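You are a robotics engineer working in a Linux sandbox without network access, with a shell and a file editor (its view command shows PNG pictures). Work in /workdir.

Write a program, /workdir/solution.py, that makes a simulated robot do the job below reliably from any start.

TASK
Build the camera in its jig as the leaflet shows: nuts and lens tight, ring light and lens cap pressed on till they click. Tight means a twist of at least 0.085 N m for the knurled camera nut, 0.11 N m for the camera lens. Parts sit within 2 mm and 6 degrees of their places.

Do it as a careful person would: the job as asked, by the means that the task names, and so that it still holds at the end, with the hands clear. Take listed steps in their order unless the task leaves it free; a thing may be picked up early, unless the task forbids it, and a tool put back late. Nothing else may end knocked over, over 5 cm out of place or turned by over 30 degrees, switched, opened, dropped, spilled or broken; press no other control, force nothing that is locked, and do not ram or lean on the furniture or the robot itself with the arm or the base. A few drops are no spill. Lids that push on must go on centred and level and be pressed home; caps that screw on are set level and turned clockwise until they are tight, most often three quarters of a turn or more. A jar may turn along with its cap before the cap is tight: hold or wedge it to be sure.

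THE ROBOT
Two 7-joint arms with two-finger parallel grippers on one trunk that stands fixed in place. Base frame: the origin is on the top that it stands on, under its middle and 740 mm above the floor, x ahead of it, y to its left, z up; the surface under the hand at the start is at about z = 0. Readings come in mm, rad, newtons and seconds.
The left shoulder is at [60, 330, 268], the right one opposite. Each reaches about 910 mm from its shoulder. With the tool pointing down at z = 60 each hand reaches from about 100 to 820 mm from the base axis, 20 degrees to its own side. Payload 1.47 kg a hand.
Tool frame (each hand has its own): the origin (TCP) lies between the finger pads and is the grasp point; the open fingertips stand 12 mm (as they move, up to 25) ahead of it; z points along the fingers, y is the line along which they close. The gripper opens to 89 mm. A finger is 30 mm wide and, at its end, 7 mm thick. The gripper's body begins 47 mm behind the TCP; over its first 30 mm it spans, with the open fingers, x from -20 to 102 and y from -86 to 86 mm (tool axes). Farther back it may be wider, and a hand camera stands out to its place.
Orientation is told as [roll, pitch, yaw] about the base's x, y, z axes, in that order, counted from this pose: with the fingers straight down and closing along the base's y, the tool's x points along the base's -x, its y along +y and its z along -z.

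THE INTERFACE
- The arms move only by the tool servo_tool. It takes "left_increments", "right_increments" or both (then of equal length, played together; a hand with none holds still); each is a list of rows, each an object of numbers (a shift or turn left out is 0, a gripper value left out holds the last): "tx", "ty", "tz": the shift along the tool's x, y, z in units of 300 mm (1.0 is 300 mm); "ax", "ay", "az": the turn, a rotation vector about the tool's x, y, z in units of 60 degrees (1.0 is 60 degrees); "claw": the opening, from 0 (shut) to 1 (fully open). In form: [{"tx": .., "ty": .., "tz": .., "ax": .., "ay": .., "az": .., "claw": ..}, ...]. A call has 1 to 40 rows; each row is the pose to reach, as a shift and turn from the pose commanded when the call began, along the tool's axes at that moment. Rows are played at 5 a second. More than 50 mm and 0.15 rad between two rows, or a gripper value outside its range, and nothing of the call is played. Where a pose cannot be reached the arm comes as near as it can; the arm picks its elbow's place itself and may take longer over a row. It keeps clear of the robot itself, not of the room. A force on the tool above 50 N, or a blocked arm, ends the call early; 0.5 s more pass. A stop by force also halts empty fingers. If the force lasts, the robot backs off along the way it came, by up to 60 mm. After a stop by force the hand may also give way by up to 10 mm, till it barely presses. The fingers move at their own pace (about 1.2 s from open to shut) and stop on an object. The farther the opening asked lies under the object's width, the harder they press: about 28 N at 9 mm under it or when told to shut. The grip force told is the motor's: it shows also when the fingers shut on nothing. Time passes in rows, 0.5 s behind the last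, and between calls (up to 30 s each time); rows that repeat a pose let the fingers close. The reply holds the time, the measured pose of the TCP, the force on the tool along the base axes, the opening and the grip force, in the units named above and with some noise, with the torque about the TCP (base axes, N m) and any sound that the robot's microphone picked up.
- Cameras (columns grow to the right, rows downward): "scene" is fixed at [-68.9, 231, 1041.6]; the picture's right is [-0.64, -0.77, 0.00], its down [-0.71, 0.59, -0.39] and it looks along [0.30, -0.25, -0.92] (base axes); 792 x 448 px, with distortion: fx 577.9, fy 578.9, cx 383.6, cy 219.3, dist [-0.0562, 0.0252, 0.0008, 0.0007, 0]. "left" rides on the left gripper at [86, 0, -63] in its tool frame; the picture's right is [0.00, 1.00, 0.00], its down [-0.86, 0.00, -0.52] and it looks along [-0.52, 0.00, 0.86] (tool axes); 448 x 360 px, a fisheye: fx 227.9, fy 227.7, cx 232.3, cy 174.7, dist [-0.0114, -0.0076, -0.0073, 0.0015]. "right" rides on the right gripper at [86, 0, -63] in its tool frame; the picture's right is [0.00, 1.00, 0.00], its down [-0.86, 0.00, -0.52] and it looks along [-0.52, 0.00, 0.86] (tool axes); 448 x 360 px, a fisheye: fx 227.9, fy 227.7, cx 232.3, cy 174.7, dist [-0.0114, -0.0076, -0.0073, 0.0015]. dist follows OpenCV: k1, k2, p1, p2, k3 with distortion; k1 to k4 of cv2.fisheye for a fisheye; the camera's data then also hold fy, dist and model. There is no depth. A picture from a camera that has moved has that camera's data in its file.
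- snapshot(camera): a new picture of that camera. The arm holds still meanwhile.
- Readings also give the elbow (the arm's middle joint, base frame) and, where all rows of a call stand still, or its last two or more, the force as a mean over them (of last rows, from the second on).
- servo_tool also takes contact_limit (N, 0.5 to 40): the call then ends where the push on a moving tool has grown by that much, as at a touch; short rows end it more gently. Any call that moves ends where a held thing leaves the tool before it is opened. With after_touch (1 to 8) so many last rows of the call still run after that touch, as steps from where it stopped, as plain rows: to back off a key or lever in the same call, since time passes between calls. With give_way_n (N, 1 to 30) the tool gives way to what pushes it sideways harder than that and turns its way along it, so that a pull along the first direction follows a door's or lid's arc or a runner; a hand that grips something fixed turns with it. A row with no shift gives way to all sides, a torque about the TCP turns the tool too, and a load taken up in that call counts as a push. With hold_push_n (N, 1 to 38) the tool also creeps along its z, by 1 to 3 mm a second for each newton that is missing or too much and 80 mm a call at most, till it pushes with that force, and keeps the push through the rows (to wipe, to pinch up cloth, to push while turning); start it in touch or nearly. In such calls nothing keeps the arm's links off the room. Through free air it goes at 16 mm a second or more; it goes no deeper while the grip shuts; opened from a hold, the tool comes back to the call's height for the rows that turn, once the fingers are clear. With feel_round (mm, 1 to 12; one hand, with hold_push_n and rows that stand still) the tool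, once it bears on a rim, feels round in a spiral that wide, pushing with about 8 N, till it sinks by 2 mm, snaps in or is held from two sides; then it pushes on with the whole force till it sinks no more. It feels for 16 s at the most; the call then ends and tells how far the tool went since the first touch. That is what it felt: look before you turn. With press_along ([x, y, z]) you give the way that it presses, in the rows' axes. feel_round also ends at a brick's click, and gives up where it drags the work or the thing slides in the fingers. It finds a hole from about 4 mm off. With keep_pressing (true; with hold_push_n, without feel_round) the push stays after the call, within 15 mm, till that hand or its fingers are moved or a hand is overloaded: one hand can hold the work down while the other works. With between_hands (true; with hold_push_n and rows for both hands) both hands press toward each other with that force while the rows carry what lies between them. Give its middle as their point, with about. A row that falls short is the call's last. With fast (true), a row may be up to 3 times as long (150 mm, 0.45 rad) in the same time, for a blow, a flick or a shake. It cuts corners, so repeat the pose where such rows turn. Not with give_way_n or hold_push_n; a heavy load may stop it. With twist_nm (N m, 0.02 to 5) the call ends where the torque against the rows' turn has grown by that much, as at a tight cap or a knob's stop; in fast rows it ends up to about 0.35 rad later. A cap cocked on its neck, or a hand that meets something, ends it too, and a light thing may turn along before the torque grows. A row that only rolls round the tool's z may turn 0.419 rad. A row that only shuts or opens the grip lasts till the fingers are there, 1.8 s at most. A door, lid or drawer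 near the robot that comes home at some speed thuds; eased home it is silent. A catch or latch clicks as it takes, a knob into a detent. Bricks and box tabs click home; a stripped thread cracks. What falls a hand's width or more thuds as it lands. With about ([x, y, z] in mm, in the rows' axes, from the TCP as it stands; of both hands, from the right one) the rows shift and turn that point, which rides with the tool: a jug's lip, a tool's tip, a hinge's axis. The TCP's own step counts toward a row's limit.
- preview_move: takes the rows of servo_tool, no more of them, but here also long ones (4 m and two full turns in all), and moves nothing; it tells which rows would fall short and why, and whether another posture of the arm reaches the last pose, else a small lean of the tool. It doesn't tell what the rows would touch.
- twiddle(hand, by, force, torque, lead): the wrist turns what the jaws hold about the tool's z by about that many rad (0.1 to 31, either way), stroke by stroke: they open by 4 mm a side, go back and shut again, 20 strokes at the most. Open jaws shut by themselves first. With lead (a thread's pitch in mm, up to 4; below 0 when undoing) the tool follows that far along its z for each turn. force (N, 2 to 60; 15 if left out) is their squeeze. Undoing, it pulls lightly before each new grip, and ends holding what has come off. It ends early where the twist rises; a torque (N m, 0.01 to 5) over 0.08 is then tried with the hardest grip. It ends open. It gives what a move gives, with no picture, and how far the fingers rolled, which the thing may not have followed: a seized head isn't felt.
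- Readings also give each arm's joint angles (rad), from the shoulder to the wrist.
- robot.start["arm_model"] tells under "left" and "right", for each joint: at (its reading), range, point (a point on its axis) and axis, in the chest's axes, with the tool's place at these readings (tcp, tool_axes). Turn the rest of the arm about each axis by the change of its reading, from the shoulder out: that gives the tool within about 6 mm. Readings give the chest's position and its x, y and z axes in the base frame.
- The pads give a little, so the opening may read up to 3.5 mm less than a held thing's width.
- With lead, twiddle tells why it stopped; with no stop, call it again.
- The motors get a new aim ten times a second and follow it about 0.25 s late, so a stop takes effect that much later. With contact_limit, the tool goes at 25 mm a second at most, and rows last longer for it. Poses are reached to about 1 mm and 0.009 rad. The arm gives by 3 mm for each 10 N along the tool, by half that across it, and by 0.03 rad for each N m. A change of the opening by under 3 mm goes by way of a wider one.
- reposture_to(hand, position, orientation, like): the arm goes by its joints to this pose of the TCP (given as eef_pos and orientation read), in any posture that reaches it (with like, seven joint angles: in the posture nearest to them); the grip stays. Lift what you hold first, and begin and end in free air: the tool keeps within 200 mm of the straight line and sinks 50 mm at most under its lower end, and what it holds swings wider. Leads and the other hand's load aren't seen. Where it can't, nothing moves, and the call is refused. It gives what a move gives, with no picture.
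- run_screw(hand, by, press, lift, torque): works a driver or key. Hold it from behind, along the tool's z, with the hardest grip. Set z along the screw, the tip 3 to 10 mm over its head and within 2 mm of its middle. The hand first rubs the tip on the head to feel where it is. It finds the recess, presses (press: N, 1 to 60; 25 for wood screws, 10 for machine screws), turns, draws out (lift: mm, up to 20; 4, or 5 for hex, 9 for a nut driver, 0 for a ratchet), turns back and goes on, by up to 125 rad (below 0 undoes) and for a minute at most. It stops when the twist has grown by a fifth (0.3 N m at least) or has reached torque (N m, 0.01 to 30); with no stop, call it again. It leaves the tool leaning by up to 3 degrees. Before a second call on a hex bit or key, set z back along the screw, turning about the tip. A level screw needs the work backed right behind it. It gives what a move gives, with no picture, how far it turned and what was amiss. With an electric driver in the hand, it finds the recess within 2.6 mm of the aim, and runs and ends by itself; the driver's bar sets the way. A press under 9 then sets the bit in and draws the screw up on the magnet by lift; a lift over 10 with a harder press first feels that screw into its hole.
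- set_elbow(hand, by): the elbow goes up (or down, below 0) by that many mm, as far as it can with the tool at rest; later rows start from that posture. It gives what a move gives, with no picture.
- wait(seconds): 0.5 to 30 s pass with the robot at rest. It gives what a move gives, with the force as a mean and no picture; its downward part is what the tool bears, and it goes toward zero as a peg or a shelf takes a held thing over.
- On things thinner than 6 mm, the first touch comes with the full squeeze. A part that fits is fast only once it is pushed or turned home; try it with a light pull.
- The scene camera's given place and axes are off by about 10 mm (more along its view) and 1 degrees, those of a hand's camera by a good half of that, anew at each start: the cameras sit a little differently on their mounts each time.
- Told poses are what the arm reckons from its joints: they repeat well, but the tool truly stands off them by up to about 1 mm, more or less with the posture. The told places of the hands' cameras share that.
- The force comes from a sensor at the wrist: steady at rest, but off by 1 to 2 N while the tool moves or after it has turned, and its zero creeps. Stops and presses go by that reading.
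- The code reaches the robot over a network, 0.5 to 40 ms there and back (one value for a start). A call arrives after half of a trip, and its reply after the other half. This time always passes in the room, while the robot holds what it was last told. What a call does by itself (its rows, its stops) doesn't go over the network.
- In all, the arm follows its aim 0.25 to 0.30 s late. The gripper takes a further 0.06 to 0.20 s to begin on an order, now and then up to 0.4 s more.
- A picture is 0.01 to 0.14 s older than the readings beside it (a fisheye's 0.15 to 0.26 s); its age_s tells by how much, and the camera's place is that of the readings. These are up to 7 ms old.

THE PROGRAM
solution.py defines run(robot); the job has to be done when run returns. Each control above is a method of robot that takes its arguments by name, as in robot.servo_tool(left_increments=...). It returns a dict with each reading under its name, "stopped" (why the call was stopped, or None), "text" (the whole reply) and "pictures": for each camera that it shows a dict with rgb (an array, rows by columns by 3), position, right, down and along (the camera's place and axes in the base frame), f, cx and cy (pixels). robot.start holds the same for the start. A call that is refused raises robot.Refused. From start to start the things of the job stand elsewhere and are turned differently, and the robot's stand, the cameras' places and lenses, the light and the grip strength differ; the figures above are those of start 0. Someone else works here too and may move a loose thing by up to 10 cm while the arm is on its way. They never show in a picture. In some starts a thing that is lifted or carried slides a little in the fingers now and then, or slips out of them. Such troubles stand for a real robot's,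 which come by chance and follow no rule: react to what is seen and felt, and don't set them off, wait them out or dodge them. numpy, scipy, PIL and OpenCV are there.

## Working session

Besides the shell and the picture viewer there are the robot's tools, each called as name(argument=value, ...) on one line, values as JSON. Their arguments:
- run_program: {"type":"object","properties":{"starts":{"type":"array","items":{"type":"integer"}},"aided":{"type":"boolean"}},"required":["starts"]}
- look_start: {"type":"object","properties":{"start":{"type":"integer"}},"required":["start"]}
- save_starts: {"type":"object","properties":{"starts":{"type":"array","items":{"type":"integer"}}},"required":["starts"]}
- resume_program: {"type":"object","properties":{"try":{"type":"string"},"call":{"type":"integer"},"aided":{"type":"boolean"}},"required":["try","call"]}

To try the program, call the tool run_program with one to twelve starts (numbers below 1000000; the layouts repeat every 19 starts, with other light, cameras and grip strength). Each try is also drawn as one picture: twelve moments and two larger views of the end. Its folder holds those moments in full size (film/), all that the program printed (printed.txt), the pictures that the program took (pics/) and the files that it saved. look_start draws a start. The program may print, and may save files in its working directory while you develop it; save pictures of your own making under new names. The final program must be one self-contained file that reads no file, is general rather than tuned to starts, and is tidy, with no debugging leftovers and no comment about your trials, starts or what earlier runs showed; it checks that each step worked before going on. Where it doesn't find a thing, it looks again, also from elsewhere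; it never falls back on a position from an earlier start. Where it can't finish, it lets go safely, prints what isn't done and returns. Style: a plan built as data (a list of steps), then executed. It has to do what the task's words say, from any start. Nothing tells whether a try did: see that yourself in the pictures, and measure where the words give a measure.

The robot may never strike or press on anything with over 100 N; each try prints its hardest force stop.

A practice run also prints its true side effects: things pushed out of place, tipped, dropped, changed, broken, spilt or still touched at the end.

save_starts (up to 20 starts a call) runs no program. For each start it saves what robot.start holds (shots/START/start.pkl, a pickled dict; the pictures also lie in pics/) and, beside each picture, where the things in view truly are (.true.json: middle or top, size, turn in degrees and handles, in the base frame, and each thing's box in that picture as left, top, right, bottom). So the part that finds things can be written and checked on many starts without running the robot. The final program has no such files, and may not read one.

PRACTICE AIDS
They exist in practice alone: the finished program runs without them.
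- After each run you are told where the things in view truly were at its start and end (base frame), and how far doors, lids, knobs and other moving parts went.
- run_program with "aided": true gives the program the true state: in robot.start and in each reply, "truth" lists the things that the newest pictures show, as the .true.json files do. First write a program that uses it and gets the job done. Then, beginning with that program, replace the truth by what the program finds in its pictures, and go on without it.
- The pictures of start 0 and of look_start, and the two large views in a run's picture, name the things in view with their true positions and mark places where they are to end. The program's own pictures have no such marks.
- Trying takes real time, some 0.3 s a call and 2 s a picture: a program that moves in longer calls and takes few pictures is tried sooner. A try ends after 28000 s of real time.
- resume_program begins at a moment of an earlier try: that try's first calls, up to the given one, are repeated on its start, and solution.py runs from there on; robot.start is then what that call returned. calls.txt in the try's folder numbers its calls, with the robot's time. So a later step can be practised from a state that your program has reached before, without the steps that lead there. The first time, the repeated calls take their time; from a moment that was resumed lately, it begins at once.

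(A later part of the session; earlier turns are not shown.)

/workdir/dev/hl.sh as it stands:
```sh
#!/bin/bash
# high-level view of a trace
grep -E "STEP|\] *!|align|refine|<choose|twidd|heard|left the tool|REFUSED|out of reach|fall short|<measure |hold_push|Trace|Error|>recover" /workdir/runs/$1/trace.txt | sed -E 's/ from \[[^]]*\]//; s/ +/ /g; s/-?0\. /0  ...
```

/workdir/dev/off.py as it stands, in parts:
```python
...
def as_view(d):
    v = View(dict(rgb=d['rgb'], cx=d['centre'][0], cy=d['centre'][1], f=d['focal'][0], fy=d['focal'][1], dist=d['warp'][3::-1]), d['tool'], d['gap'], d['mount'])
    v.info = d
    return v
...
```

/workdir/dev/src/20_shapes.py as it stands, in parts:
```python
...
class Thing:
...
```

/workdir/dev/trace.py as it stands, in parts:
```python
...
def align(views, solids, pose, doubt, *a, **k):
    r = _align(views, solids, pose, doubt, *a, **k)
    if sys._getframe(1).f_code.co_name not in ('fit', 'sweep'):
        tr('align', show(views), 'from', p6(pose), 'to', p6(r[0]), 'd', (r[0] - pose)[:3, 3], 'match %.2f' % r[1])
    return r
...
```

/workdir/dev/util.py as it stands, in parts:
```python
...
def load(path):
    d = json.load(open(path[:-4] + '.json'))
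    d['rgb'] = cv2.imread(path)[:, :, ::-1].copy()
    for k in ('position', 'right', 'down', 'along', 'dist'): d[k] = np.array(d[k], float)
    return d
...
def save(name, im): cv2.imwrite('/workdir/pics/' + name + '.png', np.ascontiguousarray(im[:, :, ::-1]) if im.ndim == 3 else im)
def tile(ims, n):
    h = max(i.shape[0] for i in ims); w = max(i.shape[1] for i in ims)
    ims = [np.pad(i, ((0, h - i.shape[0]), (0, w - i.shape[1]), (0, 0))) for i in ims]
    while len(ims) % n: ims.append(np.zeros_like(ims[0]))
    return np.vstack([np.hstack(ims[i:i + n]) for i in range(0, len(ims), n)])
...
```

```bash
cd /workdir/dev; ./hl.sh 023_start9 150 | grep -v "<measure True" | grep -v twidd | grep -v "<choose"; tail -42 ../runs/023_start9/trace.txt | cut -c1-260
```

```text
[60 85s] align #8 to [354.55 -19.83 -0.19 0 0 0.05] d [-0.09 0.34 -0.19] match 0.77
[77 120s] align #8 to [354.74 -19.56 0.16 0 0 0.13] d [-0.1 0.12 0.16] match 0.78
[77 120s] ==================== STEP 0 <power board(0, 0)>
[83 152s] refine (v81 v83) power board to [414.87 238.89 15.38 0 0 1.39] match 0.87
[100 174s] align (v100) to [354.99 -19.71 90.03 -0.18 0.01 0.17] d [-0.19 -0.06 -0.45] match 0.64
[100 174s] align (v98 v100) to [354.57 -19.7 0.11 0 0 0.01] d [-0.18 -0.14 -0.05] match 0.84
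[112 192s] align (v112) to [355.58 -19.61 35.07 0.03 -0.49 -0.26] d [ 1.02 0.09 -0.05] match 0.51
[112 192s] ==================== STEP 1 <spacer(19, -19)>
[118 198s] refine (v116 v118) spacer to [401.27 77.38 0.17 0 0 0 ] match 0.87
[135 220s] align (v135) to [374.27 -38.6 88.42 0.17 -0.28 -74.58] d [0.02 0.02 0.35] match 0.57
[135 220s] align (v133 v135) to [355.34 -19.42 0.14 0 0 0.15] d [ 0.6 0.15 -0.02] match 0.67
[147 237s] align (v147) to [374.39 -38.51 36.71 0.39 0.02 -74.85] d [0 -0.15 -0.03] match 0.60
[147 237s] ==================== STEP 2 <spacer(-19, 19)>
[153 245s] refine (v151 v153) spacer to [369.2 357.75 0.18 0 0 0 ] match 0.89
[170 267s] align (v170) to [336.05 -0.94 88.39 -0.01 -0.56 -74.63] d [ 0.08 -0.1 0.31] match 0.67
[170 267s] align (v168 v170) to [355.44 -19.32 0.24 0 0 0.25] d [0.7 0.24 0.08] match 0.57
[182 284s] align (v182) to [336.3 -0.69 36.79 0.27 0.37 -74.75] d [-0.06 -0.28 -0.05] match 0.89
[182 284s] ==================== STEP 3 <sensor board(0, 0)>
[188 290s] refine (v186 v188) sensor board to [417.21 151.07 15.45 0 0 1.38] match 0.81
[200 306s] align (v200) to [354.15 -19.78 90.72 0.26 0.13 0.3 ] d [-0.5 -0.08 -0.22] match 0.66
[200 306s] align (v198 v200) to [355.26 -19.8 0.18 0 0 -0.32] d [ 0.52 -0.23 0.02] match 0.58
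[212 322s] align (v212) to [355.69 -19.61 52.74 -0.03 0.11 -0.5 ] d [ 0.43 0.18 -0.04] match 0.76
[212 322s] ==================== STEP 4 <shell(0, 0)>
[219 338s] refine (v217 v219) shell to [238.63 -14.44 4.84 0 0 40.12] match 0.01
[219 338s] !measure the shell is not where it was seen
[219 338s] !fetch the shell is not where it was seen
[219 338s] >recover 
[265 414s] refine (v263 v265) shell to [159.95 -64.84 -0.09 0 0 39.24] match 0.94
[282 434s] align (v282) to [353.74 -20.23 86.7 -0.66 -0.39 0.61] d [-0.57 -0.13 -0.31] match 0.57
[282 434s] align (v280 v282) to [355.35 -20.15 -0.15 0 0 0.17] d [ 0.8 -0.32 0.04] match 0.39
[291 450s] align (v291) to [355.55 -19.77 27.64 -0.24 0.11 0.12] d [ 0.2 0.38 -0.21] match 0.87
[291 450s] ==================== STEP 5 <front plate(0, 0)>
[297 457s] refine (v295 v297) front plate to [ 309.09 -344.99 5.85 4.22 -8.22 128.5 ] match 0.95
[311 476s] align (v311) to [ 354.18 -19.66 86.56 0.32 0.71 -179.88] d [-0.11 0.01 -0.39] match 0.81
[311 476s] align (v309 v311) to [355.38 -20.07 -0.14 0 0 0.18] d [ 0.83 -0.24 0.04] match 0.48
[319 486s] align (v319) to [ 355.06 -19.72 62.3 -0.09 -0.08 -179.68] d [-0.33 0.35 0.45] match 0.82
[319 486s] ==================== STEP 6 <nut(19, -19)>
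[325 494s] refine (v323 v325) nut to [169.24 17.19 0.65 0 0 0 ] match 0.78
[339 512s] align (v339) to [373.14 -39.12 86.52 -0.43 0.14 -29.82] d [-0.48 -0.55 -0.33] match 0.53
[339 512s] align (v337 v339) to [355.15 -19.75 0.07 0 0 0.29] d [0.6 0.08 0.26] match 0.68
[387 722s] align (v387) to [373.08 -39.01 68.1 -0.09 -0.07 -29.71] d [-1.17 -0.36 0.03] match 0.80
[387 722s] ==================== STEP 7 <nut(-19, 19)>
[393 730s] refine (v391 v393) nut to [ 410.85 -396.97 0.41 0 0 0 ] match 0.76
[404 746s] align (v404) to [335.36 -1.15 86.06 -0.12 0.96 60.41] d [-0.59 -0.51 -0.35] match 0.51
[404 746s] align (v402 v404) to [354.65 -20.05 -0.16 0 0 -0.65] d [ 0.1 -0.22 0.02] match 0.68
[466 968s] align (v466) to [335.21 -1.23 67.84 -0.23 0.17 59.35] d [-0.66 -0.4 0 ] match 0.80
[466 968s] ==================== STEP 8 <infrared filter(0, 0)>
[472 974s] refine (v470 v472) infrared filter to [ 326.4 -183.84 4.92 0 0 0 ] match 0.96
[489 997s] align (v489) to [354.95 -19.85 92.17 0.11 -0.1 105.08] d [ 0.24 -0.24 -0.05] match 0.60
[489 997s] align (v487 v489) to [355.06 -19.39 -0.21 0 0 0.53] d [ 0.51 0.44 -0.02] match 0.49
[503 1012s] align (v503) to [355.42 -19.71 70.78 0.49 -0.12 105.53] d [ 0.36 -0.32 -0.01] match 0.81
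[503 1012s] ==================== STEP 9 <lens(0, 0)>
[509 1021s] refine (v507 v509) lens to [ 222.11 -268.21 0.03 0 0 0 ] match 0.78
[532 1053s] refine (v530 v532) lens to [ 328.48 -385.54 0.07 0 0 -30 ] match 0.85
[549 1076s] align (v549) to [353.58 -19.95 92.94 -0.98 1.74 30.41] d [-0.43 -0.45 0.47] match 0.71
[549 1076s] align (v547 v549) to [354.74 -19.86 -0.19 0 0 0.39] d [ 0.19 -0.03 0 ] match 0.59
[593 1221s] align (v593) to [355.03 -19.82 68.08 -0.16 0.86 30.39] d [0.28 0.03 0.27] match 0.87
[593 1221s] ==================== STEP 10 <ring light(0, 0)>
[599 1228s] refine (v597 v599) ring light to [ 427.62 -248.57 4.89 0 0 0 ] match 0.86
[612 1245s] align (v612) to [354.73 -19.42 126.23 0 0.12 45.18] d [0.08 0.04 0.04] match 0.74
[612 1245s] align (v610 v612) to [354.81 -19.77 -0.18 0 0 0.77] d [0.26 0.05 0 ] match 0.50
[615 1250s] .servo r 16 {'contact_limit': 6} [355. -19.7 119.4] [ 0 0 -2.35] F [ 0 -1.4 3.9] gap 53.7 26.7 heard: snap
[622 1264s] .servo r 10 {'hold_push_n': 16} [356.2 -19. 129.4] [ 0.01 0 -2.33] F [-2.3 -4.5 15.9] gap 37.3 2.7 
[623 1266s] .servo r 3 [354. -20 135.8] [ 0 0 -2.33] F [-0.2 0.7 -0.6] gap 35.6 0.1 stopped in row 3 (right hand): the held thing left the tool; the c
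[623 1266s] !withdraw the right arm was stopped: stopped in row 3 (right hand): the held thing left the tool; the commanded pose is now the measured o
[623 1266s] !press the right arm was stopped: stopped in row 3 (right hand): the held thing left the tool; the commanded pose is now the measured one
[623 1266s] >recover 
[606 1237s]   .servo r 3  [ 427.5 -248.8   30.3] [0.   0.   3.14] F [-0.1 -0.1  0.4] gap 53.7 27.0 
[607 1239s]   .servo r 5  [ 426.8 -248.6   44.9] [0.   0.   3.14] F [ 0.4 -0.2  0.2] gap 53.7 27.3 
[607 1239s] <fetch Move(0.2 right grasp[  0.     0.    24.97   0.     0.   180.  ] goal[354.65 -19.7   94.     0.     0.    45.13]) 2s
[607 1239s] >insert  <ring light(0, 0)> Move(0.2 right grasp[  0.     0.    24.97   0.     0.   180.  ] goal[354.65 -19.7   94.     0.     0.    45.13])
[607 1239s]  >close_views  right [354.65 -19.7  118.97 166.22  69.08   0.  ]
[608 1239s]   .preview r 17 every row is in reach
[609 1243s]   .servo r 18  [319.  -55.3 167. ] [-0.    0.   -2.35] F [ 0.1 -0.1  0.3] gap 53.7 27.5 
[611 1245s]   .servo r 7  [354.6 -19.5 151.5] [ 0.    0.   -2.35] F [ 0.2 -0.2  0. ] gap 53.7 27.3 
[612 1245s]  <close_views (v610 v612) 
[612 1245s]  >check_load  right v612
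[612 1245s]   align (v612) from [354.65 -19.45 126.19   0.     0.    45.18] to [354.73 -19.42 126.23   0.     0.12  45.18] d [0.08 0.04 0.04] match 0.74
[612 1245s]  >measure_build  right (v610 v612)
[612 1245s]   align (v610 v612) from [354.55 -19.83  -0.19   0.     0.     0.05] to [354.81 -19.77  -0.18   0.     0.     0.77] d [0.26 0.05 0.  ] match 0.50
[612 1245s]  <measure_build [-0.03 -4.   -0.18  0.    0.    0.63] 
[613 1246s]  .servo r 2  [354.9 -19.8 145.1] [ 0.    0.   -2.34] F [ 1.  -0.1  0.4] gap 53.7 27.2 
[614 1247s]  .servo r 2  [354.9 -19.8 146. ] [ 0.    0.   -2.34] F [1.  0.  0.4] gap 53.7 27.2 
[615 1250s]  .servo r 16 {'contact_limit': 6} [355.  -19.7 119.4] [ 0.    0.   -2.35] F [ 0.  -1.4  3.9] gap 53.7 26.7 heard: snap
[615 1250s]  >let_go  right
[616 1252s]   .servo r 3  [355.  -19.8 119.4] [ 0.    0.   -2.34] F [-0.8 -0.4 -0.1] gap 61.6 0.0 
[616 1252s]  <let_go ring light@[355.08 -19.69  94.09  -0.11  -0.05  45.58] 
[616 1252s] <insert [-0.03 -4.   -0.18  0.    0.    0.63] 
[616 1252s] >withdraw  right
[617 1254s]  .servo r 4  [354.5 -20.3 151.3] [ 0.    0.   -2.35] F [-0.3 -0.2 -0.7] gap 61.6 0.1 
[618 1256s]  .servo r 3  [354.5 -20.2 151.2] [ 0.    0.   -2.34] F [-0.3 -0.1 -0.4] gap 88.8 0.1 
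[618 1256s] >press  right <ring light(0, 0)> [354.81 -19.77  93.82   0.     0.     0.77] 0
[619 1258s]  .servo r 6  [354.8 -19.8 147.9] [ 0.    0.   -2.33] F [-0.7 -0.3  0. ] gap 88.8 0.0 
[620 1260s]  .servo r 3  [354.8 -19.8 148. ] [ 0.    0.   -2.33] F [-0.6 -0.4  0. ] gap 36.5 0.1 
[621 1262s]  .servo r 8 {'contact_limit': 6} [354.6 -19.8 130.3] [ 0.   -0.   -2.33] F [-1.6 -1.2  4.9] gap 36.5 0.1 
[622 1264s]  .servo r 10 {'hold_push_n': 16} [356.2 -19.  129.4] [ 0.01  0.   -2.33] F [-2.3 -4.5 15.9] gap 37.3 2.7 
[622 1264s]  >withdraw  right
[623 1266s]   .servo r 3  [354.  -20.  135.8] [ 0.    0.   -2.33] F [-0.2  0.7 -0.6] gap 35.6 0.1 stopped in row 3 (right hand): the held thing left the tool; the commanded pose is now the measured one
[623 1266s]  !withdraw the right arm was stopped: stopped in row 3 (right hand): the held thing left the tool; the commanded pose is now the measured one
[623 1266s] !press the right arm was stopped: stopped in row 3 (right hand): the held thing left the tool; the commanded pose is now the measured one
[623 1266s] >finish 
[623 1266s]  >recover 
[624 1267s]   .servo r 3  [353.8 -20.2 135.5] [ 0.    0.   -2.33] F [ 0.   0.5 -0.6] gap 43.5 0.0 
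[624 1267s]   >withdraw  right
[625 1268s]    .servo r 3  [353.  -20.4 151.1] [ 0.    0.   -2.33] F [-0.2 -0.1  0.2] gap 43.5 0.1 
[626 1270s]    .servo r 3  [353.  -20.4 151. ] [ 0.    0.   -2.33] F [-0.3  0.   0.1] gap 88.8 0.0 
[627 1277s]  .servo r 29  [ 308.1 -643.   342.7] [0.01 0.   2.24] F [ 0.6  0.5 -0.3] gap 88.8 0.0 
[628 1278s]  .servo r 2  [ 308.2 -642.9  342.6] [0.01 0.   2.24] F [ 0.3  0.5 -0.4] gap 88.8 0.1 
[629 1279s]  .repos r 0 {'position': [308.7439873082658, -643.3307638509934, 340.0], 'orientation': [0.0, 0.0, 2.241592653589793]} [ 308.5 -643.2  339.6] [0.   0.   2.24] F [0.  0.2 0.4] gap 88.8 0.2 
```

```bash
cd /workdir/runs; sed -n '/^\[317 /,/^\[351 /p' 023_start4/trace.txt | sed -E 's/ +/ /g; s/the force on the tool changed.*/FORCE/' | cut -c1-170; echo; sed -n '/^\[854 /,/^\[891 /p' 023_start7/trace.txt | sed -E 's/ +/ /g; s/the force on the tool changed.*/FORCE/' | cut -c1-170
```

```text
[317 498s] <close_views (v315 v317) 
[317 498s] >check_load right v317
[317 498s] align (v317) from [374.23 -39.45 87.1 0.04 -0.16 -30.1 ] to [373.77 -40.03 86.76 -0.64 -0.28 -30.1 ] d [-0.46 -0.58 -0.35] match 0.59
[317 498s] >measure_build right (v315 v317)
[317 498s] align (v315 v317) from [354.19 -19.73 -0.08 -0. -0. 0.17] to [354.74 -20.2 -0.14 -0. -0. 0.64] d [ 0.55 -0.47 -0.07] match 0.63
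[317 498s] <measure_build [-0.18 -4.75 -0.15 -0. -0. 0.71] 
[318 499s] .servo r 2 [374.3 -38.9 110.5] [ 0. 0. -2.35] F [-0.2 0.3 0.1] gap 13.9 22.9 
[319 500s] .servo r 6 {'contact_limit': 6} [374.4 -38.6 107.1] [ 0. 0. -2.35] F [-0.6 -0.3 0.8] gap 13.9 22.6 stopped in row 5 (right hand): FORCE
[320 501s] .servo r 2 [374.4 -38.8 108.9] [ 0. 0. -2.35] F [ 0.2 -0.2 -0.4] gap 13.9 22.8 
[321 502s] .servo r 5 {'contact_limit': 6} [374.6 -38.5 107. ] [ 0. 0. -2.35] F [-1. -0.3 0.4] gap 13.9 23.0 stopped in row 4 (right hand): FORCE
[321 502s] >close_views right [373.68 -38.88 102.96 166.34 68.77 0. ]
[322 502s] .preview r 6 every row is in reach
[323 505s] .servo r 7 [338.6 -74.7 131.9] [ 0. 0. -2.35] F [-0.3 0.1 -0.3] gap 13.9 22.9 
[325 507s] .servo r 7 [373.2 -39.4 116.8] [ 0. 0. -2.35] F [ 0. -0.2 -0.2] gap 13.9 23.0 
[326 507s] <close_views (v324 v326) 
[326 507s] >check_load right v326
[326 507s] align (v326) from [372.95 -39.65 86.5 0. 0. -29.59] to [372.5 -40.17 86.17 -0.47 -0.04 -29.59] d [-0.45 -0.52 -0.33] match 0.59
[326 507s] >measure_build right (v324 v326)
[326 507s] align (v324 v326) from [354.19 -19.73 -0.08 -0. -0. 0.17] to [355.22 -19.85 0.11 -0. -0. 0.62] d [ 1.03 -0.12 0.19] match 0.60
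[326 507s] <measure_build [ 0.31 -4.27 0.1 -0. -0. 0.69] 
[327 508s] .servo r 2 [374.5 -39.5 110.8] [ 0. 0. -2.34] F [-0.4 -0.2 -0.1] gap 13.9 23.1 
[328 509s] .servo r 2 [374.2 -38.1 110.9] [ 0. 0. -2.34] F [-0.2 -0.3 0. ] gap 13.9 22.9 
[329 510s] .servo r 2 [375.2 -38.3 110.6] [ 0. 0. -2.35] F [0. 0. 0.1] gap 13.9 22.6 
[330 511s] .servo r 2 [375.2 -38.3 110.6] [ 0. 0. -2.35] F [0. 0. 0.1] gap 13.9 22.8 
[331 512s] .servo r 2 [373.9 -38.4 112.1] [ 0. 0. -2.34] F [-0.4 -0.2 -0.3] gap 13.9 23.2 
[332 512s] .servo r 2 [375.1 -38.2 110.6] [ 0. 0. -2.35] F [-0.3 0.1 -0.3] gap 13.9 22.7 
[333 514s] .servo r 2 [375. -38.2 110.6] [ 0. 0. -2.35] F [-0.3 0.1 -0.3] gap 13.9 22.8 
[334 515s] .servo r 6 {'contact_limit': 6} [374.4 -38.6 106.7] [ 0. 0. -2.35] F [-1.2 -0.4 0. ] gap 13.9 22.7 stopped in row 5 (right hand): FORCE
[335 516s] .servo r 2 [374.5 -38.7 108.2] [ 0. 0. -2.35] F [ 0.2 -0.1 -0.3] gap 13.9 22.7 
[336 518s] .servo r 5 {'contact_limit': 6} [373.7 -38.8 102.4] [ 0. 0. -2.35] F [-1. -0.4 0.9] gap 13.9 23.2 stopped in row 5 (right hand): FORCE
[336 518s] >let_go right
[337 519s] .servo r 3 [373.7 -38.8 102.3] [ 0. 0. -2.35] F [-0.2 -0.2 0.3] gap 22.1 0.0 
[337 519s] <let_go nut@[373.47 -39.07 72.1 -0.03 -0.05 -29.59] 
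[337 519s] <insert [ 0.31 -4.27 0.1 -0. -0. 0.69] 
[337 519s] >withdraw right
[338 520s] .servo r 2 [373.5 -38.9 116.4] [ 0. 0. -2.35] F [-0.1 0. 0.3] gap 22.1 0.0 
[339 523s] .servo r 3 [373.5 -38.8 116.3] [ 0. 0. -2.35] F [-0.1 0.2 0.1] gap 88.4 0.0 
[339 523s] >screw right <nut(19, -19)> [374.42 -38.64 68.11 -0. -0. 0.62]
[340 524s] .servo r 6 [374.9 -38.7 113.2] [-0. -0.01 -2.39] F [-0.3 0. 0.3] gap 88.4 0.1 
[341 527s] .servo r 3 [374.9 -38.6 113.3] [-0. -0.01 -2.39] F [-0.1 -0.2 0.3] gap 21.4 0.0 
[342 528s] .servo r 3 {'contact_limit': 8} [373.9 -38.8 107.8] [-0. -0.01 -2.39] F [-0.2 -0.2 0.1] gap 21.4 0.0 
[343 529s] .servo r 2 [374. -38.8 108. ] [-0. -0.01 -2.39] F [-0.1 -0.3 0.1] gap 21.4 0.1 
[344 530s] .servo r 2 [374. -38.8 108. ] [-0. -0.01 -2.39] F [-0.1 -0.1 -0.1] gap 21.4 0.1 
[345 531s] .servo r 2 [375. -38.7 106.9] [ 0. 0. -2.39] F [0.3 0. 0. ] gap 21.4 0.0 
[346 532s] .servo r 2 [374.9 -38.3 107.9] [ 0. 0. -2.39] F [ 0.2 -0.1 -0.2] gap 21.4 0.1 
[347 533s] .servo r 2 [373.9 -38.5 107.9] [ 0. 0. -2.39] F [0.2 0.1 0. ] gap 21.4 0.1 
[348 534s] .servo r 2 [374. -38.5 107.9] [ 0. 0. -2.39] F [ 0.2 0. -0.1] gap 21.4 0.0 
[349 534s] .servo r 2 [374.9 -39.4 106.6] [-0. -0.01 -2.4 ] F [-0.1 0.1 -0.1] gap 21.4 0.1 
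[350 536s] .servo r 2 [374.6 -38.3 107.7] [ 0. 0. -2.39] F [ 0.1 -0.1 -0.2] gap 21.4 0.0 
[351 576s] .twidd r 0 {'by': 12.0, 'force': 18, 'torque': 0.12325, 'lead': 0.7} [372.1 -38.6 106.1] [-0.01 0. 1.32] F [ 0.5 -0.5 -0.6] gap 22.1 0.2 fingers rolled: 12.008

[854 1686s] <close_views (v852 v854) 
[854 1686s] >check_load right v854
[854 1686s] align (v854) from [304.48 -19.82 126.18 -0.06 0.23 60.41] to [305.07 -19.6 125.81 -0.64 0.41 60.41] d [ 0.59 0.22 -0.37] match 0.56
[854 1686s] >measure_build right (v852 v854)
[854 1686s] align (v852 v854) from [304. -19.71 -0.47 -0. 0. 0.58] to [305.07 -20.67 -0.58 0. 0. 0.13] d [ 1.07 -0.96 -0.1 ] match 0.54
[854 1686s] <measure_build [ 0.85 -0.03 -0.57 0. 0. -0.15] 
[855 1687s] .servo r 2 [305.3 -21. 146.8] [ 0. -0. -2.36] F [0.1 0. 0. ] gap 31.3 24.8 
[856 1688s] .servo r 2 [305.4 -20.9 147.1] [ 0. -0. -2.36] F [ 0.1 0. -0.1] gap 31.3 24.9 
[857 1689s] .servo r 2 [304.3 -20.6 147.2] [ 0. -0. -2.35] F [-0.1 -0.2 -0.4] gap 31.3 24.7 
[858 1690s] .servo r 2 [305.8 -20.8 147. ] [-0. 0.01 -2.36] F [ 0.2 -0.1 -0.4] gap 31.3 25.3 
[859 1691s] .servo r 2 [304.7 -20.2 148.3] [ 0. -0. -2.35] F [ 0. 0.1 -0.7] gap 31.3 24.8 
[860 1692s] .servo r 2 [305. -20.1 146.7] [ 0. -0. -2.36] F [ 0.3 -0.2 -0.4] gap 31.3 24.5 
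[861 1693s] .servo r 2 [305. -20.1 146.8] [ 0. -0. -2.36] F [ 0. -0.1 -0.6] gap 31.3 25.2 
[862 1695s] .servo r 8 {'contact_limit': 6} [304.7 -20.9 142.1] [ 0. -0. -2.35] F [-1.2 0.3 0.7] gap 31.3 25.4 stopped in row 5 (right hand): FORCE
[863 1696s] .servo r 2 [305.1 -20.5 144.4] [ 0. 0. -2.35] F [0. 0.5 0.2] gap 31.3 25.6 
[864 1697s] .servo r 6 {'contact_limit': 6} [305.1 -20.6 142.2] [ 0. 0. -2.35] F [-0.4 -0.4 0.1] gap 31.3 24.7 stopped in row 4 (right hand): FORCE
[864 1697s] >close_views right [304.27 -19.82 137.55 166.12 69.3 0. ]
[865 1697s] .preview r 6 every row is in reach
[866 1699s] .servo r 7 [269.2 -55.3 168. ] [ 0. 0.01 -2.35] F [ 0.3 -0.1 0.4] gap 31.3 24.5 
[868 1701s] .servo r 7 [304.3 -20. 153.8] [-0. 0.01 -2.35] F [0. 0. 0.2] gap 31.3 24.8 
[869 1701s] <close_views (v867 v869) 
[869 1701s] >check_load right v869
[869 1701s] align (v869) from [304.38 -19.85 126.48 0.24 -0.43 60.18] to [304.74 -19.76 126.11 -1.15 0.95 60.17] d [ 0.36 0.09 -0.37] match 0.63
[869 1701s] >measure_build right (v867 v869)
[869 1701s] align (v867 v869) from [304. -19.71 -0.47 -0. 0. 0.58] to [305.02 -20.61 -0.58 0. 0. 0.19] d [ 1.02 -0.9 -0.11] match 0.53
[869 1701s] <measure_build [ 0.78 -0.27 -0.57 0. 0. -0.1 ] 
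[870 1702s] .servo r 2 [305.5 -21.3 147.4] [-0. 0.01 -2.35] F [ 0.1 -0.2 0.4] gap 31.3 25.0 
[871 1703s] .servo r 2 [304.3 -20.6 147.5] [ 0. 0. -2.35] F [ 0.1 -0.5 0.3] gap 31.3 24.8 
[872 1704s] .servo r 2 [305.9 -20. 147.5] [ 0. 0. -2.35] F [0.2 0. 0.2] gap 31.3 25.3 
[873 1705s] .servo r 2 [305.3 -21.1 147.4] [ 0. 0. -2.35] F [ 0.1 -0.2 0.3] gap 31.3 25.1 
[874 1706s] .servo r 2 [304.3 -20.7 147.3] [ 0. 0. -2.35] F [-0.2 0. 0.2] gap 31.3 24.7 
[875 1707s] .servo r 2 [305.6 -20. 147.2] [-0.01 -0. -2.35] F [0.4 0.1 0.2] gap 31.3 24.8 
[876 1708s] .servo r 2 [305.3 -21.1 147. ] [-0.01 -0. -2.35] F [ 0.2 -0.3 0.1] gap 31.3 24.8 
[877 1710s] .servo r 7 {'contact_limit': 6} [305.1 -20.8 141.1] [-0.01 -0. -2.35] F [-1. -0.5 -0.3] gap 31.3 25.1 stopped in row 5 (right hand): FORCE
[878 1711s] .servo r 2 [305.1 -20.8 143.3] [-0.01 -0. -2.35] F [-0.3 0.1 -0.3] gap 31.3 24.7 
[879 1712s] .servo r 5 {'contact_limit': 6} [304.3 -20.3 137.5] [ 0. -0. -2.35] F [-1.1 -1.8 1.2] gap 31.3 25.0 stopped in row 5 (right hand): FORCE
[880 1713s] .servo r 2 [304.6 -20.6 138.5] [ 0. 0. -2.35] F [-1. -1.2 -0.3] gap 31.3 25.3 
[881 1715s] .servo r 4 {'contact_limit': 6} [304.7 -20.4 137.6] [-0.01 -0.01 -2.35] F [-0.7 -1.5 1.5] gap 31.3 24.7 stopped in row 4 (right hand): FORCE
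[881 1715s] >let_go right
[882 1716s] .servo r 3 [304.7 -20.4 137.6] [-0.01 -0.01 -2.35] F [ 0.5 -0.2 -0.1] gap 40.3 0.1 
[882 1716s] <let_go lens cap@[304.47 -20.44 110.28 0.21 0.37 60.18] 
[882 1716s] <insert [ 0.78 -0.27 -0.57 0. 0. -0.1 ] 
[882 1716s] >withdraw right
[883 1718s] .servo r 3 [305. -20. 155.2] [-0. 0. -2.35] F [ 0.7 -0.5 -0.1] gap 40.3 0.1 
[884 1720s] .servo r 3 [305. -19.9 155.1] [-0. 0. -2.35] F [ 0.6 -0.2 -0.2] gap 88.7 0.1 
[884 1720s] >press right <lens cap(0, 0)> [305.02 -20.61 109.42 0. 0. 0.19] 1
[885 1722s] .servo r 6 [304.9 -20.3 152.1] [ 0. 0. -2.24] F [ 0.8 -0.5 -0.3] gap 88.7 0.1 
[886 1724s] .servo r 3 [304.9 -20.2 152.1] [ 0.01 0. -2.24] F [ 0.8 -0.4 -0.3] gap 10.5 0.0 
[887 1725s] .servo r 4 {'contact_limit': 6} [305.1 -20.2 147.7] [ 0. 0. -2.24] F [-0.6 -0.1 1.7] gap 10.5 0.1 stopped in row 4 (right hand): FORCE
[888 1726s] .servo r 2 [305.1 -20. 149. ] [ 0. 0. -2.24] F [0.1 0.4 0.1] gap 10.5 0.1 heard: snap
[889 1728s] .servo r 3 {'contact_limit': 6} [305.3 -19.7 147.8] [ 0. 0. -2.24] F [-0.6 -0.4 0.7] gap 10.5 0.1 stopped in row 3 (right hand): FORCE
[890 1730s] .servo r 10 {'hold_push_n': 16} [306. -18.9 147.5] [ 0.01 0. -2.24] F [-5.3 -4.6 15.9] gap 10.5 0.3 
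[890 1730s] >withdraw right
[891 1731s] .servo r 2 [305.9 -19.2 148.6] [ 0. 0. -2.24] F [-0.7 -0.6 0. ] gap 10.5 0.0 
```

```bash
cd /workdir/dev; cat > lg.py <<'EOF'
exec(open('/workdir/dev/off.py').read())
PARTS = {p.name: p for p in list(globals().values()) if isinstance(p, Part)}
TRUE = {'shell':'camera shell','power board':'power board','sensor board':'sensor board','ring light':'ring light','lens cap':'lens cap','lens':'camera lens','infrared filter':'infrared filter','nut':'knurled camera nut','front plate':'front plate','spacer':'board spacer'}
class Run:
    def __init__(self, name):
        self.name = name; self.log = pickle.load(open(f'/workdir/runs/{name}/log.pkl', 'rb'))
        self.info = {d['n']: d for d in self.log['views']}; self.trace = open(f'/workdir/runs/{name}/trace.txt').read()
    def rgb(self, n): return cv2.imread(f'/workdir/runs/{self.name}/pics/{n:03d}_{self.info[n]["side"]}.png')[:, :, ::-1].copy()
    def mount(self, side): return [h['mount'] for h in self.log['states'][min(self.log['states'])]['hands']][side == 'right']
    def view(self, n):
        d = self.info[n]; v = as_view(dict(d, rgb=self.rgb(n), mount=self.mount(d['side']))); v.n = n; return v
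    def truth(self, n, name, near):
        T = [t for t in self.info[n]['truth'] or [] if t['name'] == TRUE.get(name, name)]
        return min(T, key=lambda t: norm(np.array(t['centre']) - near)) if T else None
EOF
cat > a1.py <<'EOF'
exec(open('/workdir/dev/lg.py').read())
for name in sys.argv[1:]:
    R = Run(name)
    for n, d in R.info.items():
        if d['load'] and R.info.get(n - 2, {}).get('load'):
            part = PARTS[d['load'][0]]; th = Thing(part, d['tool'] @ d['load'][1]); t = R.truth(n, part.name, th.middle)
            v = R.view(n); pose, m = align([v], part.solids, th.pose, [1, 1, 1, 0.03, 0.03, 0.03], (4, 3, 2, 2))
            mid = Thing(part, pose).middle; ray = (th.middle - v.eye); ray /= norm(ray); dd = mid - th.middle; perp = np.cross(d['tool'][:3, 1], ray)
            print(name[4:], n, f'{part.name:16s}', 'true-exp(tool)', t and (np.array(t['centre']) - th.middle) @ d['tool'][:3, :3], 'fit: ray %.2f perp %.2f y %.2f' % (dd @ ray, dd @ perp, dd @ d['tool'][:3, 1]), 'm %.2f' % m)
print(t)
EOF
ls ../runs/023_start4/pics | head -5; python3 a1.py 023_start4 023_start7 023_start9
```

```text
000_left.json
000_left.png
000_right.json
000_right.png
000_scene.json[ WARN:0@0.305] global loadsave.cpp:275 findDecoder imread_('/workdir/runs/023_start4/pics/100_left.png'): can't open/read file: check file path/integrity
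Traceback (most recent call last):
  File "/workdir/dev/a1.py", line 7, in <module>
    v = R.view(n); pose, m = align([v], part.solids, th.pose, [1, 1, 1, 0.03, 0.03, 0.03], (4, 3, 2, 2))
  File "<string>", line 11, in view
  File "<string>", line 8, in rgb
TypeError: 'NoneType' object is not subscriptable
```

```bash
cd /workdir/runs/023_start4; ls pics | grep png | tr '\n' ' ' | cut -c1-900; echo; sed -n '76,101p' calls.txt | tr '\n' ';'; grep -c preview calls.txt; cat pics/081_left.json | head -c 600; python3 -c "
import pickle; L=pickle.load(open('log.pkl','rb')); print([v['n'] for v in L['views']][:45]); print(L['views'][40]['truth'][:2])"
```

```text
000_left.png 000_right.png 000_scene.png 009_left.png 011_left.png 013_left.png 016_left.png 018_left.png 020_left.png 023_left.png 025_left.png 027_left.png 033_right.png 036_right.png 038_right.png 040_right.png 043_right.png 045_right.png 047_right.png 050_right.png 052_right.png 055_right.png 057_right.png 060_right.png 062_right.png 064_right.png 067_right.png 069_right.png 072_right.png 077_left.png 079_left.png 082_left.png 084_left.png 086_left.png 089_left.png 091_left.png 094_left.png 099_left.png 101_left.png 119_left.png 121_left.png 137_left.png 145_right.png 147_right.png 159_right.png 161_right.png 176_right.png 182_left.png 184_left.png 194_left.png 196_left.png 209_left.png 214_left.png 216_left.png 225_left.png 228_left.png 243_left.png 247_left.png 249_left.png 269_right.png 271_right.png 284_right.png 286_right.png 299_right.png 303_right.png 305_right.png 316_right.p

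76 122.7 s servo_tool;77 122.7 s snapshot;78 148.0 s preview_move;79 148.0 s preview_move;80 152.4 s servo_tool;81 152.4 s snapshot;82 154.4 s servo_tool;83 154.4 s snapshot;84 157.1 s servo_tool;85 158.1 s servo_tool;86 159.9 s servo_tool;87 160.8 s servo_tool;88 161.8 s servo_tool;89 162.8 s servo_tool;90 163.8 s servo_tool;91 164.7 s servo_tool;92 165.7 s servo_tool;93 166.7 s servo_tool;94 168.2 s servo_tool;95 170.2 s servo_tool;96 170.3 s preview_move;97 174.5 s servo_tool;98 174.5 s snapshot;99 176.5 s servo_tool;100 176.5 s snapshot;101 177.8 s servo_tool;47
[7, 9, 11, 13, 15, 17, 19, 21, 23, 28, 30, 32, 34, 36, 38, 40, 42, 44, 46, 48, 50, 52, 54, 56, 58, 60, 63, 65, 67, 69, 71, 73, 75, 77, 81, 83, 98, 100, 114, 121, 123, 133, 135, 149, 154]
[{'name': 'power board', 'centre': [356.0, -19.0, 41.0], 'size': [48.0, 48.0, 12.0], 'yaw': -90.0, 'tilt': 0, 'foot_top_z': [35.0, 47.0]}, {'name': 'board spacer', 'centre': [256.0, 79.0, 8.0], 'size': [12.0, 11.0, 16.0], 'yaw': -32.0, 'tilt': 0, 'foot_top_z': [0.0, 16.0]}]cat: pics/081_left.json: No such file or directory
```

```bash
cd /workdir/dev; python3 - <<'EOF'
s=open('lg.py').read()
s=s.replace("""self.trace = open""","""self.files = dict(zip(self.info, sorted((f for f in glob.glob(f'/workdir/runs/{name}/pics/*.png') if '/000_' not in f), key=lambda f: int(f.split('/')[-1].split('_')[0])))); self.trace = open""")
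s=s.replace("""cv2.imread(f'/workdir/runs/{self.name}/pics/{n:03d}_{self.info[n]["side"]}.png')""","cv2.imread(self.files[n])")
open('lg.py','w').write(s)
EOF
python3 -c "
exec(open('/workdir/dev/lg.py').read())
R=Run('023_start4'); print(len(R.info), len(glob.glob('/workdir/runs/023_start4/pics/*.png')), all(R.info[n]['side'] in f for n,f in R.files.items()))"; python3 a1.py 023_start4 023_start7 023_start9 | sort -k3,4 -s
```

```text
142 145 True
start4 280 front plate      true-exp(tool) [ 0.95 -0.75  1.82] fit: ray 0.50 perp 0.68 y 0.06 m 0.81
start7 444 front plate      true-exp(tool) [ 0.45 -0.29 -0.35] fit: ray 0.04 perp -0.19 y 0.27 m 0.86
start9 311 front plate      true-exp(tool) [0.77 0.12 0.35] fit: ray 0.35 perp 0.21 y 0.06 m 0.81
start4 522 infrared filter  true-exp(tool) [-0.17  0.4  -2.69] fit: ray -0.25 perp -1.53 y 0.00 m 0.85
start4 594 infrared filter  true-exp(tool) [-0.65  0.52 -0.39] fit: ray 0.64 perp -0.44 y -0.00 m 0.66
start7 630 infrared filter  true-exp(tool) [ 0.33  0.7  -3.16] fit: ray -0.35 perp -1.96 y 0.38 m 0.65
start7 701 infrared filter  true-exp(tool) [ 0.68 -0.11 -0.3 ] fit: ray 0.04 perp -0.02 y 0.31 m 0.75
start9 489 infrared filter  true-exp(tool) [ 0.22  0.64 -0.78] fit: ray 0.29 perp -0.20 y -0.01 m 0.60
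start4 632 lens             true-exp(tool) [ 0.48  0.53 -0.18] fit: ray -1.21 perp -0.23 y -0.02 m 0.75
start7 757 lens             true-exp(tool) [ 1.27  0.26 -0.65] fit: ray -0.49 perp 0.52 y 0.18 m 0.71
start9 549 lens             true-exp(tool) [-0.31  0.4  -0.78] fit: ray -0.50 perp -0.17 y 0.08 m 0.71
start4 745 lens cap         true-exp(tool) [ 0.03  0.28 -0.27] fit: ray 0.01 perp -0.55 y -0.09 m 0.56
start7 854 lens cap         true-exp(tool) [ 2.32  1.22 -1.93] fit: ray -0.18 perp 0.69 y 0.22 m 0.56
start7 869 lens cap         true-exp(tool) [ 1.81  0.54 -1.61] fit: ray -0.08 perp 0.61 y 0.10 m 0.63
{'name': 'ring light', 'centre': [355.0, -19.0, 132.0], 'size': [54.0, 53.0, 12.0], 'yaw': -40.0, 'tilt': 0, 'foot_top_z': [126.0, 138.0]}
start4 317 nut              true-exp(tool) [ 0.88  0.24 -0.5 ] fit: ray 0.71 perp -0.24 y 0.02 m 0.59
start4 326 nut              true-exp(tool) [ 0.49  0.99 -0.1 ] fit: ray 0.68 perp -0.22 y 0.01 m 0.59
start4 403 nut              true-exp(tool) [ 0.15 -0.    0.62] fit: ray 0.78 perp -0.37 y -0.05 m 0.63
start7 469 nut              true-exp(tool) [ 1.61  0.65 -1.43] fit: ray 0.44 perp -0.67 y 0.15 m 0.56
start7 533 nut              true-exp(tool) [ 0.51  0.75 -1.57] fit: ray 0.55 perp -0.73 y 0.17 m 0.62
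start7 548 nut              true-exp(tool) [ 0.7   1.25 -1.07] fit: ray 0.52 perp -0.71 y 0.24 m 0.59
start9 339 nut              true-exp(tool) [-0.02  0.57  0.25] fit: ray 0.71 perp -0.19 y 0.03 m 0.53
start9 404 nut              true-exp(tool) [-0.23  0.31 -0.19] fit: ray 0.74 perp -0.18 y -0.03 m 0.51
start4 100 power board      true-exp(tool) [ 0.54  0.47 -0.96] fit: ray 0.36 perp -0.23 y 0.05 m 0.64
start7 100 power board      true-exp(tool) [-0.29 -0.4  -0.36] fit: ray 0.75 perp -0.23 y 0.53 m 0.65
start9 100 power board      true-exp(tool) [0.81 0.37 0.13] fit: ray 0.43 perp 0.23 y 0.06 m 0.64
start4 705 ring light       true-exp(tool) [-0.09  0.49 -0.09] fit: ray -0.01 perp -0.19 y -0.02 m 0.74
start7 816 ring light       true-exp(tool) [ 0.23 -0.55  0.19] fit: ray -0.22 perp -0.16 y 0.42 m 0.75
start9 612 ring light       true-exp(tool) [ 0.57 -0.07  0.34] fit: ray -0.10 perp 0.03 y 0.03 m 0.74
start4 196 sensor board     true-exp(tool) [-0.04  0.4   0.45] fit: ray 0.22 perp -0.01 y -0.04 m 0.71
start7 313 sensor board     true-exp(tool) [ 0.25 -0.9   0.2 ] fit: ray -0.21 perp 0.03 y 0.43 m 0.76
start9 200 sensor board     true-exp(tool) [ 0.35  0.3  -0.  ] fit: ray 0.53 perp -0.14 y 0.09 m 0.66
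start4 250 shell            true-exp(tool) [-0.04  0.96  0.17] fit: ray -0.04 perp -0.28 y -0.22 m 0.61
start7 407 shell            true-exp(tool) [ 0.18 -0.16 -0.08] fit: ray 0.57 perp 0.14 y 0.64 m 0.63
start9 282 shell            true-exp(tool) [ 0.78 -0.1   0.02] fit: ray 0.67 perp -0.15 y -0.07 m 0.57
start4 135 spacer           true-exp(tool) [-0.21  0.68  1.19] fit: ray 0.39 perp 0.23 y 0.27 m 0.69
start4 167 spacer           true-exp(tool) [ 0.25 -0.2  -0.56] fit: ray 0.02 perp 0.10 y 0.12 m 0.53
start7 132 spacer           true-exp(tool) [ 0.06 -0.13 -0.04] fit: ray 0.05 perp -0.23 y 0.46 m 0.58
start7 214 spacer           true-exp(tool) [-0.38 -0.41  0.41] fit: ray 0.53 perp -0.22 y 0.32 m 0.72
start9 135 spacer           true-exp(tool) [0.3  0.32 0.07] fit: ray -0.21 perp -0.28 y -0.00 m 0.57
start9 170 spacer           true-exp(tool) [0.2  0.02 0.08] fit: ray -0.27 perp -0.17 y 0.00 m 0.67
```

```bash
cd /workdir/runs; sed -n '/^\[505 .*<measure/,/^\[530 /p' 023_start4/trace.txt | sed -E 's/ +/ /g; s/the force on the tool changed.*/FORCE/' | cut -c1-170; echo; sed -n '/^\[620 /,/^\[635 /p' 023_start7/trace.txt | sed -E 's/ +/ /g; s/the force on the tool changed.*/FORCE/' | cut -c1-270; cd ../dev; python3 -c "
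exec(open('/workdir/dev/lg.py').read())
for r,ns in (('023_start4',(505,520,522)),('023_start7',(613,628,630))):
    R=Run(r)
    for n in ns: print(r,n,R.info[n]['tool'][:3,3],R.truth(n,'infrared filter',0))
R=Run('023_start4'); Q=Run('023_start7')
save('a',tile([up(R.rgb(522)[90:330,110:350],2),up(R.rgb(594)[90:330,110:350],2),up(Q.rgb(630)[90:330,110:350],2)],3))"
```

```text
[505 1056s] <measure True 
[505 1056s] >pick_up left infrared filter@[194.33 81.33 -0.09 0. 0. 0. ] [ 0. 0. 30.99 155.88 -90. 0. ]
[506 1059s] .servo l 3 [193.8 81.1 42.4] [0. 0. 2.1] F [-0.3 -0.6 -1.1] gap 27.7 0.1 
[507 1060s] .servo l 2 [194.8 82.2 42.6] [0. 0. 2.1] F [-0.7 -0.4 -1.2] gap 27.7 0.1 
[508 1061s] .servo l 4 {'contact_limit': 8} [194.5 81.7 29.5] [ 0. -0. 2.1] F [ 0.1 -0.1 0.1] gap 27.7 0.0 
[509 1062s] .servo l 2 [194.6 81.7 29.6] [0. 0. 2.1] F [ 0.3 -0.1 0. ] gap 27.7 0.1 
[510 1063s] .servo l 2 [194.6 81.7 29.6] [0. 0. 2.1] F [ 0.3 -0.1 0.1] gap 27.7 0.1 
[511 1064s] .servo l 2 [194.5 80.9 30.8] [ 0. -0. 2.09] F [0.2 0.1 0.2] gap 27.7 0.0 
[512 1065s] .servo l 2 [193.3 82. 30.7] [ 0. -0. 2.1] F [ 0.4 -0.2 0. ] gap 27.7 0.1 
[513 1066s] .servo l 2 [194.4 80.9 30.8] [ 0. -0. 2.1] F [0.2 0.1 0. ] gap 27.7 0.1 
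[514 1067s] .servo l 2 [194.6 81. 31.7] [ 0. -0. 2.1] F [ 0.2 0.1 -0.1] gap 27.7 0.0 
[515 1068s] .servo l 2 [194.2 82. 30.4] [ 0. -0. 2.09] F [ 0. 0. -0.1] gap 27.7 0.0 
[516 1070s] .servo l 3 [194.2 82. 30.4] [ 0. -0. 2.09] F [0.1 0. 0.2] gap 19.1 23.5 
[517 1071s] .servo l 5 [194.2 81.6 45.5] [ 0. -0. 2.09] F [ 0.3 -0.1 -0.3] gap 19.1 22.3 
[517 1071s] <fetch Move(0.4 left grasp[ 0. 0. 30.99 0. 0. 120. ] goal[354.7 -19.85 71. 0. 0. 14.92]) 2s
[517 1071s] >insert <infrared filter(0, 0)> Move(0.4 left grasp[ 0. 0. 30.99 0. 0. 120. ] goal[354.7 -19.85 71. 0. 0. 14.92])
[517 1071s] >close_views left [354.7 -19.85 101.99 166.25 -68.99 0. ]
[518 1071s] .preview l 13 every row is in reach
[519 1075s] .servo l 14 [319.6 16.2 135.3] [-0. 0. 2.36] F [ 0.3 -0.2 -0.1] gap 19.1 23.0 
[521 1077s] .servo l 7 [354.9 -19.4 119.8] [-0. -0. 2.36] F [0.5 0. 0.2] gap 19.1 23.2 
[522 1077s] <close_views (v520 v522) 
[522 1077s] >check_load left v522
[522 1077s] align (v522) from [355.4 -19.81 89.31 0.16 -0.02 14.99] to [354.69 -19.15 90.53 0.16 0.32 14.99] d [-0.71 0.67 1.22] match 0.85
[522 1077s] !check_load the infrared filter slid in the fingers
[522 1077s] !insert the infrared filter slid in the fingers
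[522 1077s] >recover 
[522 1077s] >rest_load left
[523 1077s] .preview l 12 every row is in reach
[523 1077s] >put_down left [255. -10. 0. 0. 0. 0.]
[524 1080s] .servo l 13 [254.3 -9.6 42.9] [0. 0. 2.09] F [ 0.4 0. -0.1] gap 19.1 22.6 
[525 1083s] .servo l 10 {'contact_limit': 5} [254.6 -9.1 28.5] [0. 0. 2.09] F [ 0. -0.2 0.4] gap 19.1 23.5 stopped in row 10 (left hand): FORCE
[526 1084s] .servo l 2 [254.6 -9. 29.6] [0. 0. 2.09] F [-0.1 0. 0.1] gap 19.1 23.0 
[527 1085s] .servo l 3 {'contact_limit': 5} [254.4 -8.8 28.7] [0. 0. 2.09] F [ 0. -0.1 0.1] gap 19.1 22.7 stopped in row 3 (left hand): FORCE
[527 1085s] >let_go left
[528 1086s] .servo l 3 [254.4 -8.8 28.6] [0. 0. 2.09] F [ 0.1 -0.3 -0.1] gap 27.7 0.0 
[528 1086s] <let_go infrared filter@[254.7 -9.44 -1.79 -0.06 0.1 -0.02] 
[528 1086s] >withdraw left
[529 1088s] .servo l 4 [254.3 -8.6 65.5] [0. 0. 2.09] F [-0.1 -0.1 -0.1] gap 27.7 0.0 
[530 1090s] .servo l 3 [254.3 -8.6 65.5] [0. 0. 2.09] F [-0.2 -0.2 -0.3] gap 88.8 0.1 

[620 1234s] .servo r 2 [ 305.6 -434.1 30.8] [-0. 0.01 2.36] F [ 0.4 -0.2 0.6] gap 27.6 0.1 
[621 1235s] .servo r 2 [ 304.3 -434.9 30.7] [-0. 0.01 2.36] F [0.2 0.2 0. ] gap 27.6 0.1 
[622 1236s] .servo r 2 [ 304.4 -435. 30.7] [ 0. -0. 2.35] F [ 0.6 -0.2 0. ] gap 27.6 0.1 
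[623 1237s] .servo r 2 [ 304.3 -434.9 29.8] [ 0. -0. 2.36] F [0.6 0. 0.2] gap 27.6 0.1 
[624 1238s] .servo r 3 [ 304.6 -433.9 29.7] [ 0. -0. 2.36] F [ 0.6 -0.2 0.2] gap 19.2 24.8 
[625 1240s] .servo r 5 [ 305. -434.7 44.8] [ 0. -0. 2.36] F [ 0.2 -0.2 -0.1] gap 19.2 25.0 
[625 1240s] <fetch Move(0.6 right grasp[ 0. 0. 30.99 0. 0. 135. ] goal[ 304.27 -19.82 71. -0. -0. -179.71]) 5s
[625 1240s] >insert <infrared filter(0, 0)> Move(0.6 right grasp[ 0. 0. 30.99 0. 0. 135. ] goal[ 304.27 -19.82 71. -0. -0. -179.71])
[625 1240s] >close_views right [304.27 -19.82 101.99 68.46 166.47 0. ]
[626 1240s] .preview r 32 right hand would fall short: row 30, 31, 32 (row 30: the arm would meet the robot's body; short by 2.0 mm and 0.733 rad; another posture of the arm reaches the last pose)
[627 1248s] .servo r 33 [303.5 -20.4 182. ] [-0. 0. -0.78] F [ 2.8 -0.3 0. ] gap 19.2 25.2 
[629 1250s] .servo r 7 [303.9 -20.8 122.3] [-0. 0. -0.78] F [ 2.6 -0.2 0. ] gap 19.2 25.2 
[630 1250s] <close_views (v628 v630) 
[630 1250s] >check_load right v630
[630 1250s] align (v630) from [ 303.7 -20.73 91.85 -0.44 0.06 -179.69] to [ 304.78 -21.24 93.48 -0.5 0.49 -179.69] d [ 1.08 -0.51 1.63] match 0.65
[630 1250s] !check_load the infrared filter slid in the fingers
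[630 1250s] !insert the infrared filter slid in the fingers
[630 1250s] >recover 
[630 1250s] >rest_load right
[631 1250s] .preview r 20 every row is in reach
[631 1250s] >put_down right [205. -10. 0. 0. 0. 90.]
[632 1255s] .servo r 21 [203.7 -10.9 42.2] [-0. 0. -2.35] F [0.2 0. 0.3] gap 19.2 25.3 
[633 1257s] .servo r 9 {'contact_limit': 5} [204.1 -10.6 26.9] [-0. 0. -2.36] F [0.3 0. 0. ] gap 19.2 24.4 stopped in row 9 (right hand): FORCE
[633 1257s] >let_go right
[634 1258s] .servo r 3 [204.1 -10.6 26.9] [-0. 0. -2.36] F [ 0.2 0. -0.3] gap 28.5 0.1 
[634 1258s] <let_go infrared filter@[204.11 -10.51 -3.56 0.13 -0. 89.9 ] 
[634 1258s] >withdraw right
[635 1260s] .servo r 3 [203.9 -10.7 50.6] [-0. 0. -2.36] F [ 0. -0.7 -0.8] gap 28.5 0.0 
023_start4 505 [193.7  81.1  42.5] {'name': 'infrared filter', 'centre': [194.0, 81.0, 6.0], 'size': [20.0, 20.0, 12.0], 'yaw': -162.0, 'tilt': 0, 'foot_top_z': [0.0, 12.0]}
023_start4 520 [319.6  16.2 135.3] {'name': 'infrared filter', 'centre': [320.0, 16.0, 113.0], 'size': [20.0, 20.0, 12.0], 'yaw': -149.0, 'tilt': 0, 'foot_top_z': [107.0, 119.0]}
023_start4 522 [354.9 -19.4 119.8] {'name': 'infrared filter', 'centre': [355.0, -20.0, 98.0], 'size': [20.0, 20.0, 12.0], 'yaw': -149.0, 'tilt': 0, 'foot_top_z': [92.0, 104.0]}
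023_start7 613 [ 305.2 -435.2   48. ] {'name': 'infrared filter', 'centre': [305.0, -435.0, 6.0], 'size': [20.0, 20.0, 12.0], 'yaw': 177.0, 'tilt': 0, 'foot_top_z': [0.0, 12.0]}
023_start7 628 [303.5 -20.4 182. ] {'name': 'infrared filter', 'centre': [303.0, -20.0, 161.0], 'size': [20.0, 20.0, 12.0], 'yaw': -1.0, 'tilt': 0, 'foot_top_z': [155.0, 167.0]}
023_start7 630 [303.9 -20.8 122.3] {'name': 'infrared filter', 'centre': [304.0, -20.0, 101.0], 'size': [20.0, 20.0, 12.0], 'yaw': -1.0, 'tilt': 0, 'foot_top_z': [95.0, 107.0]}
```

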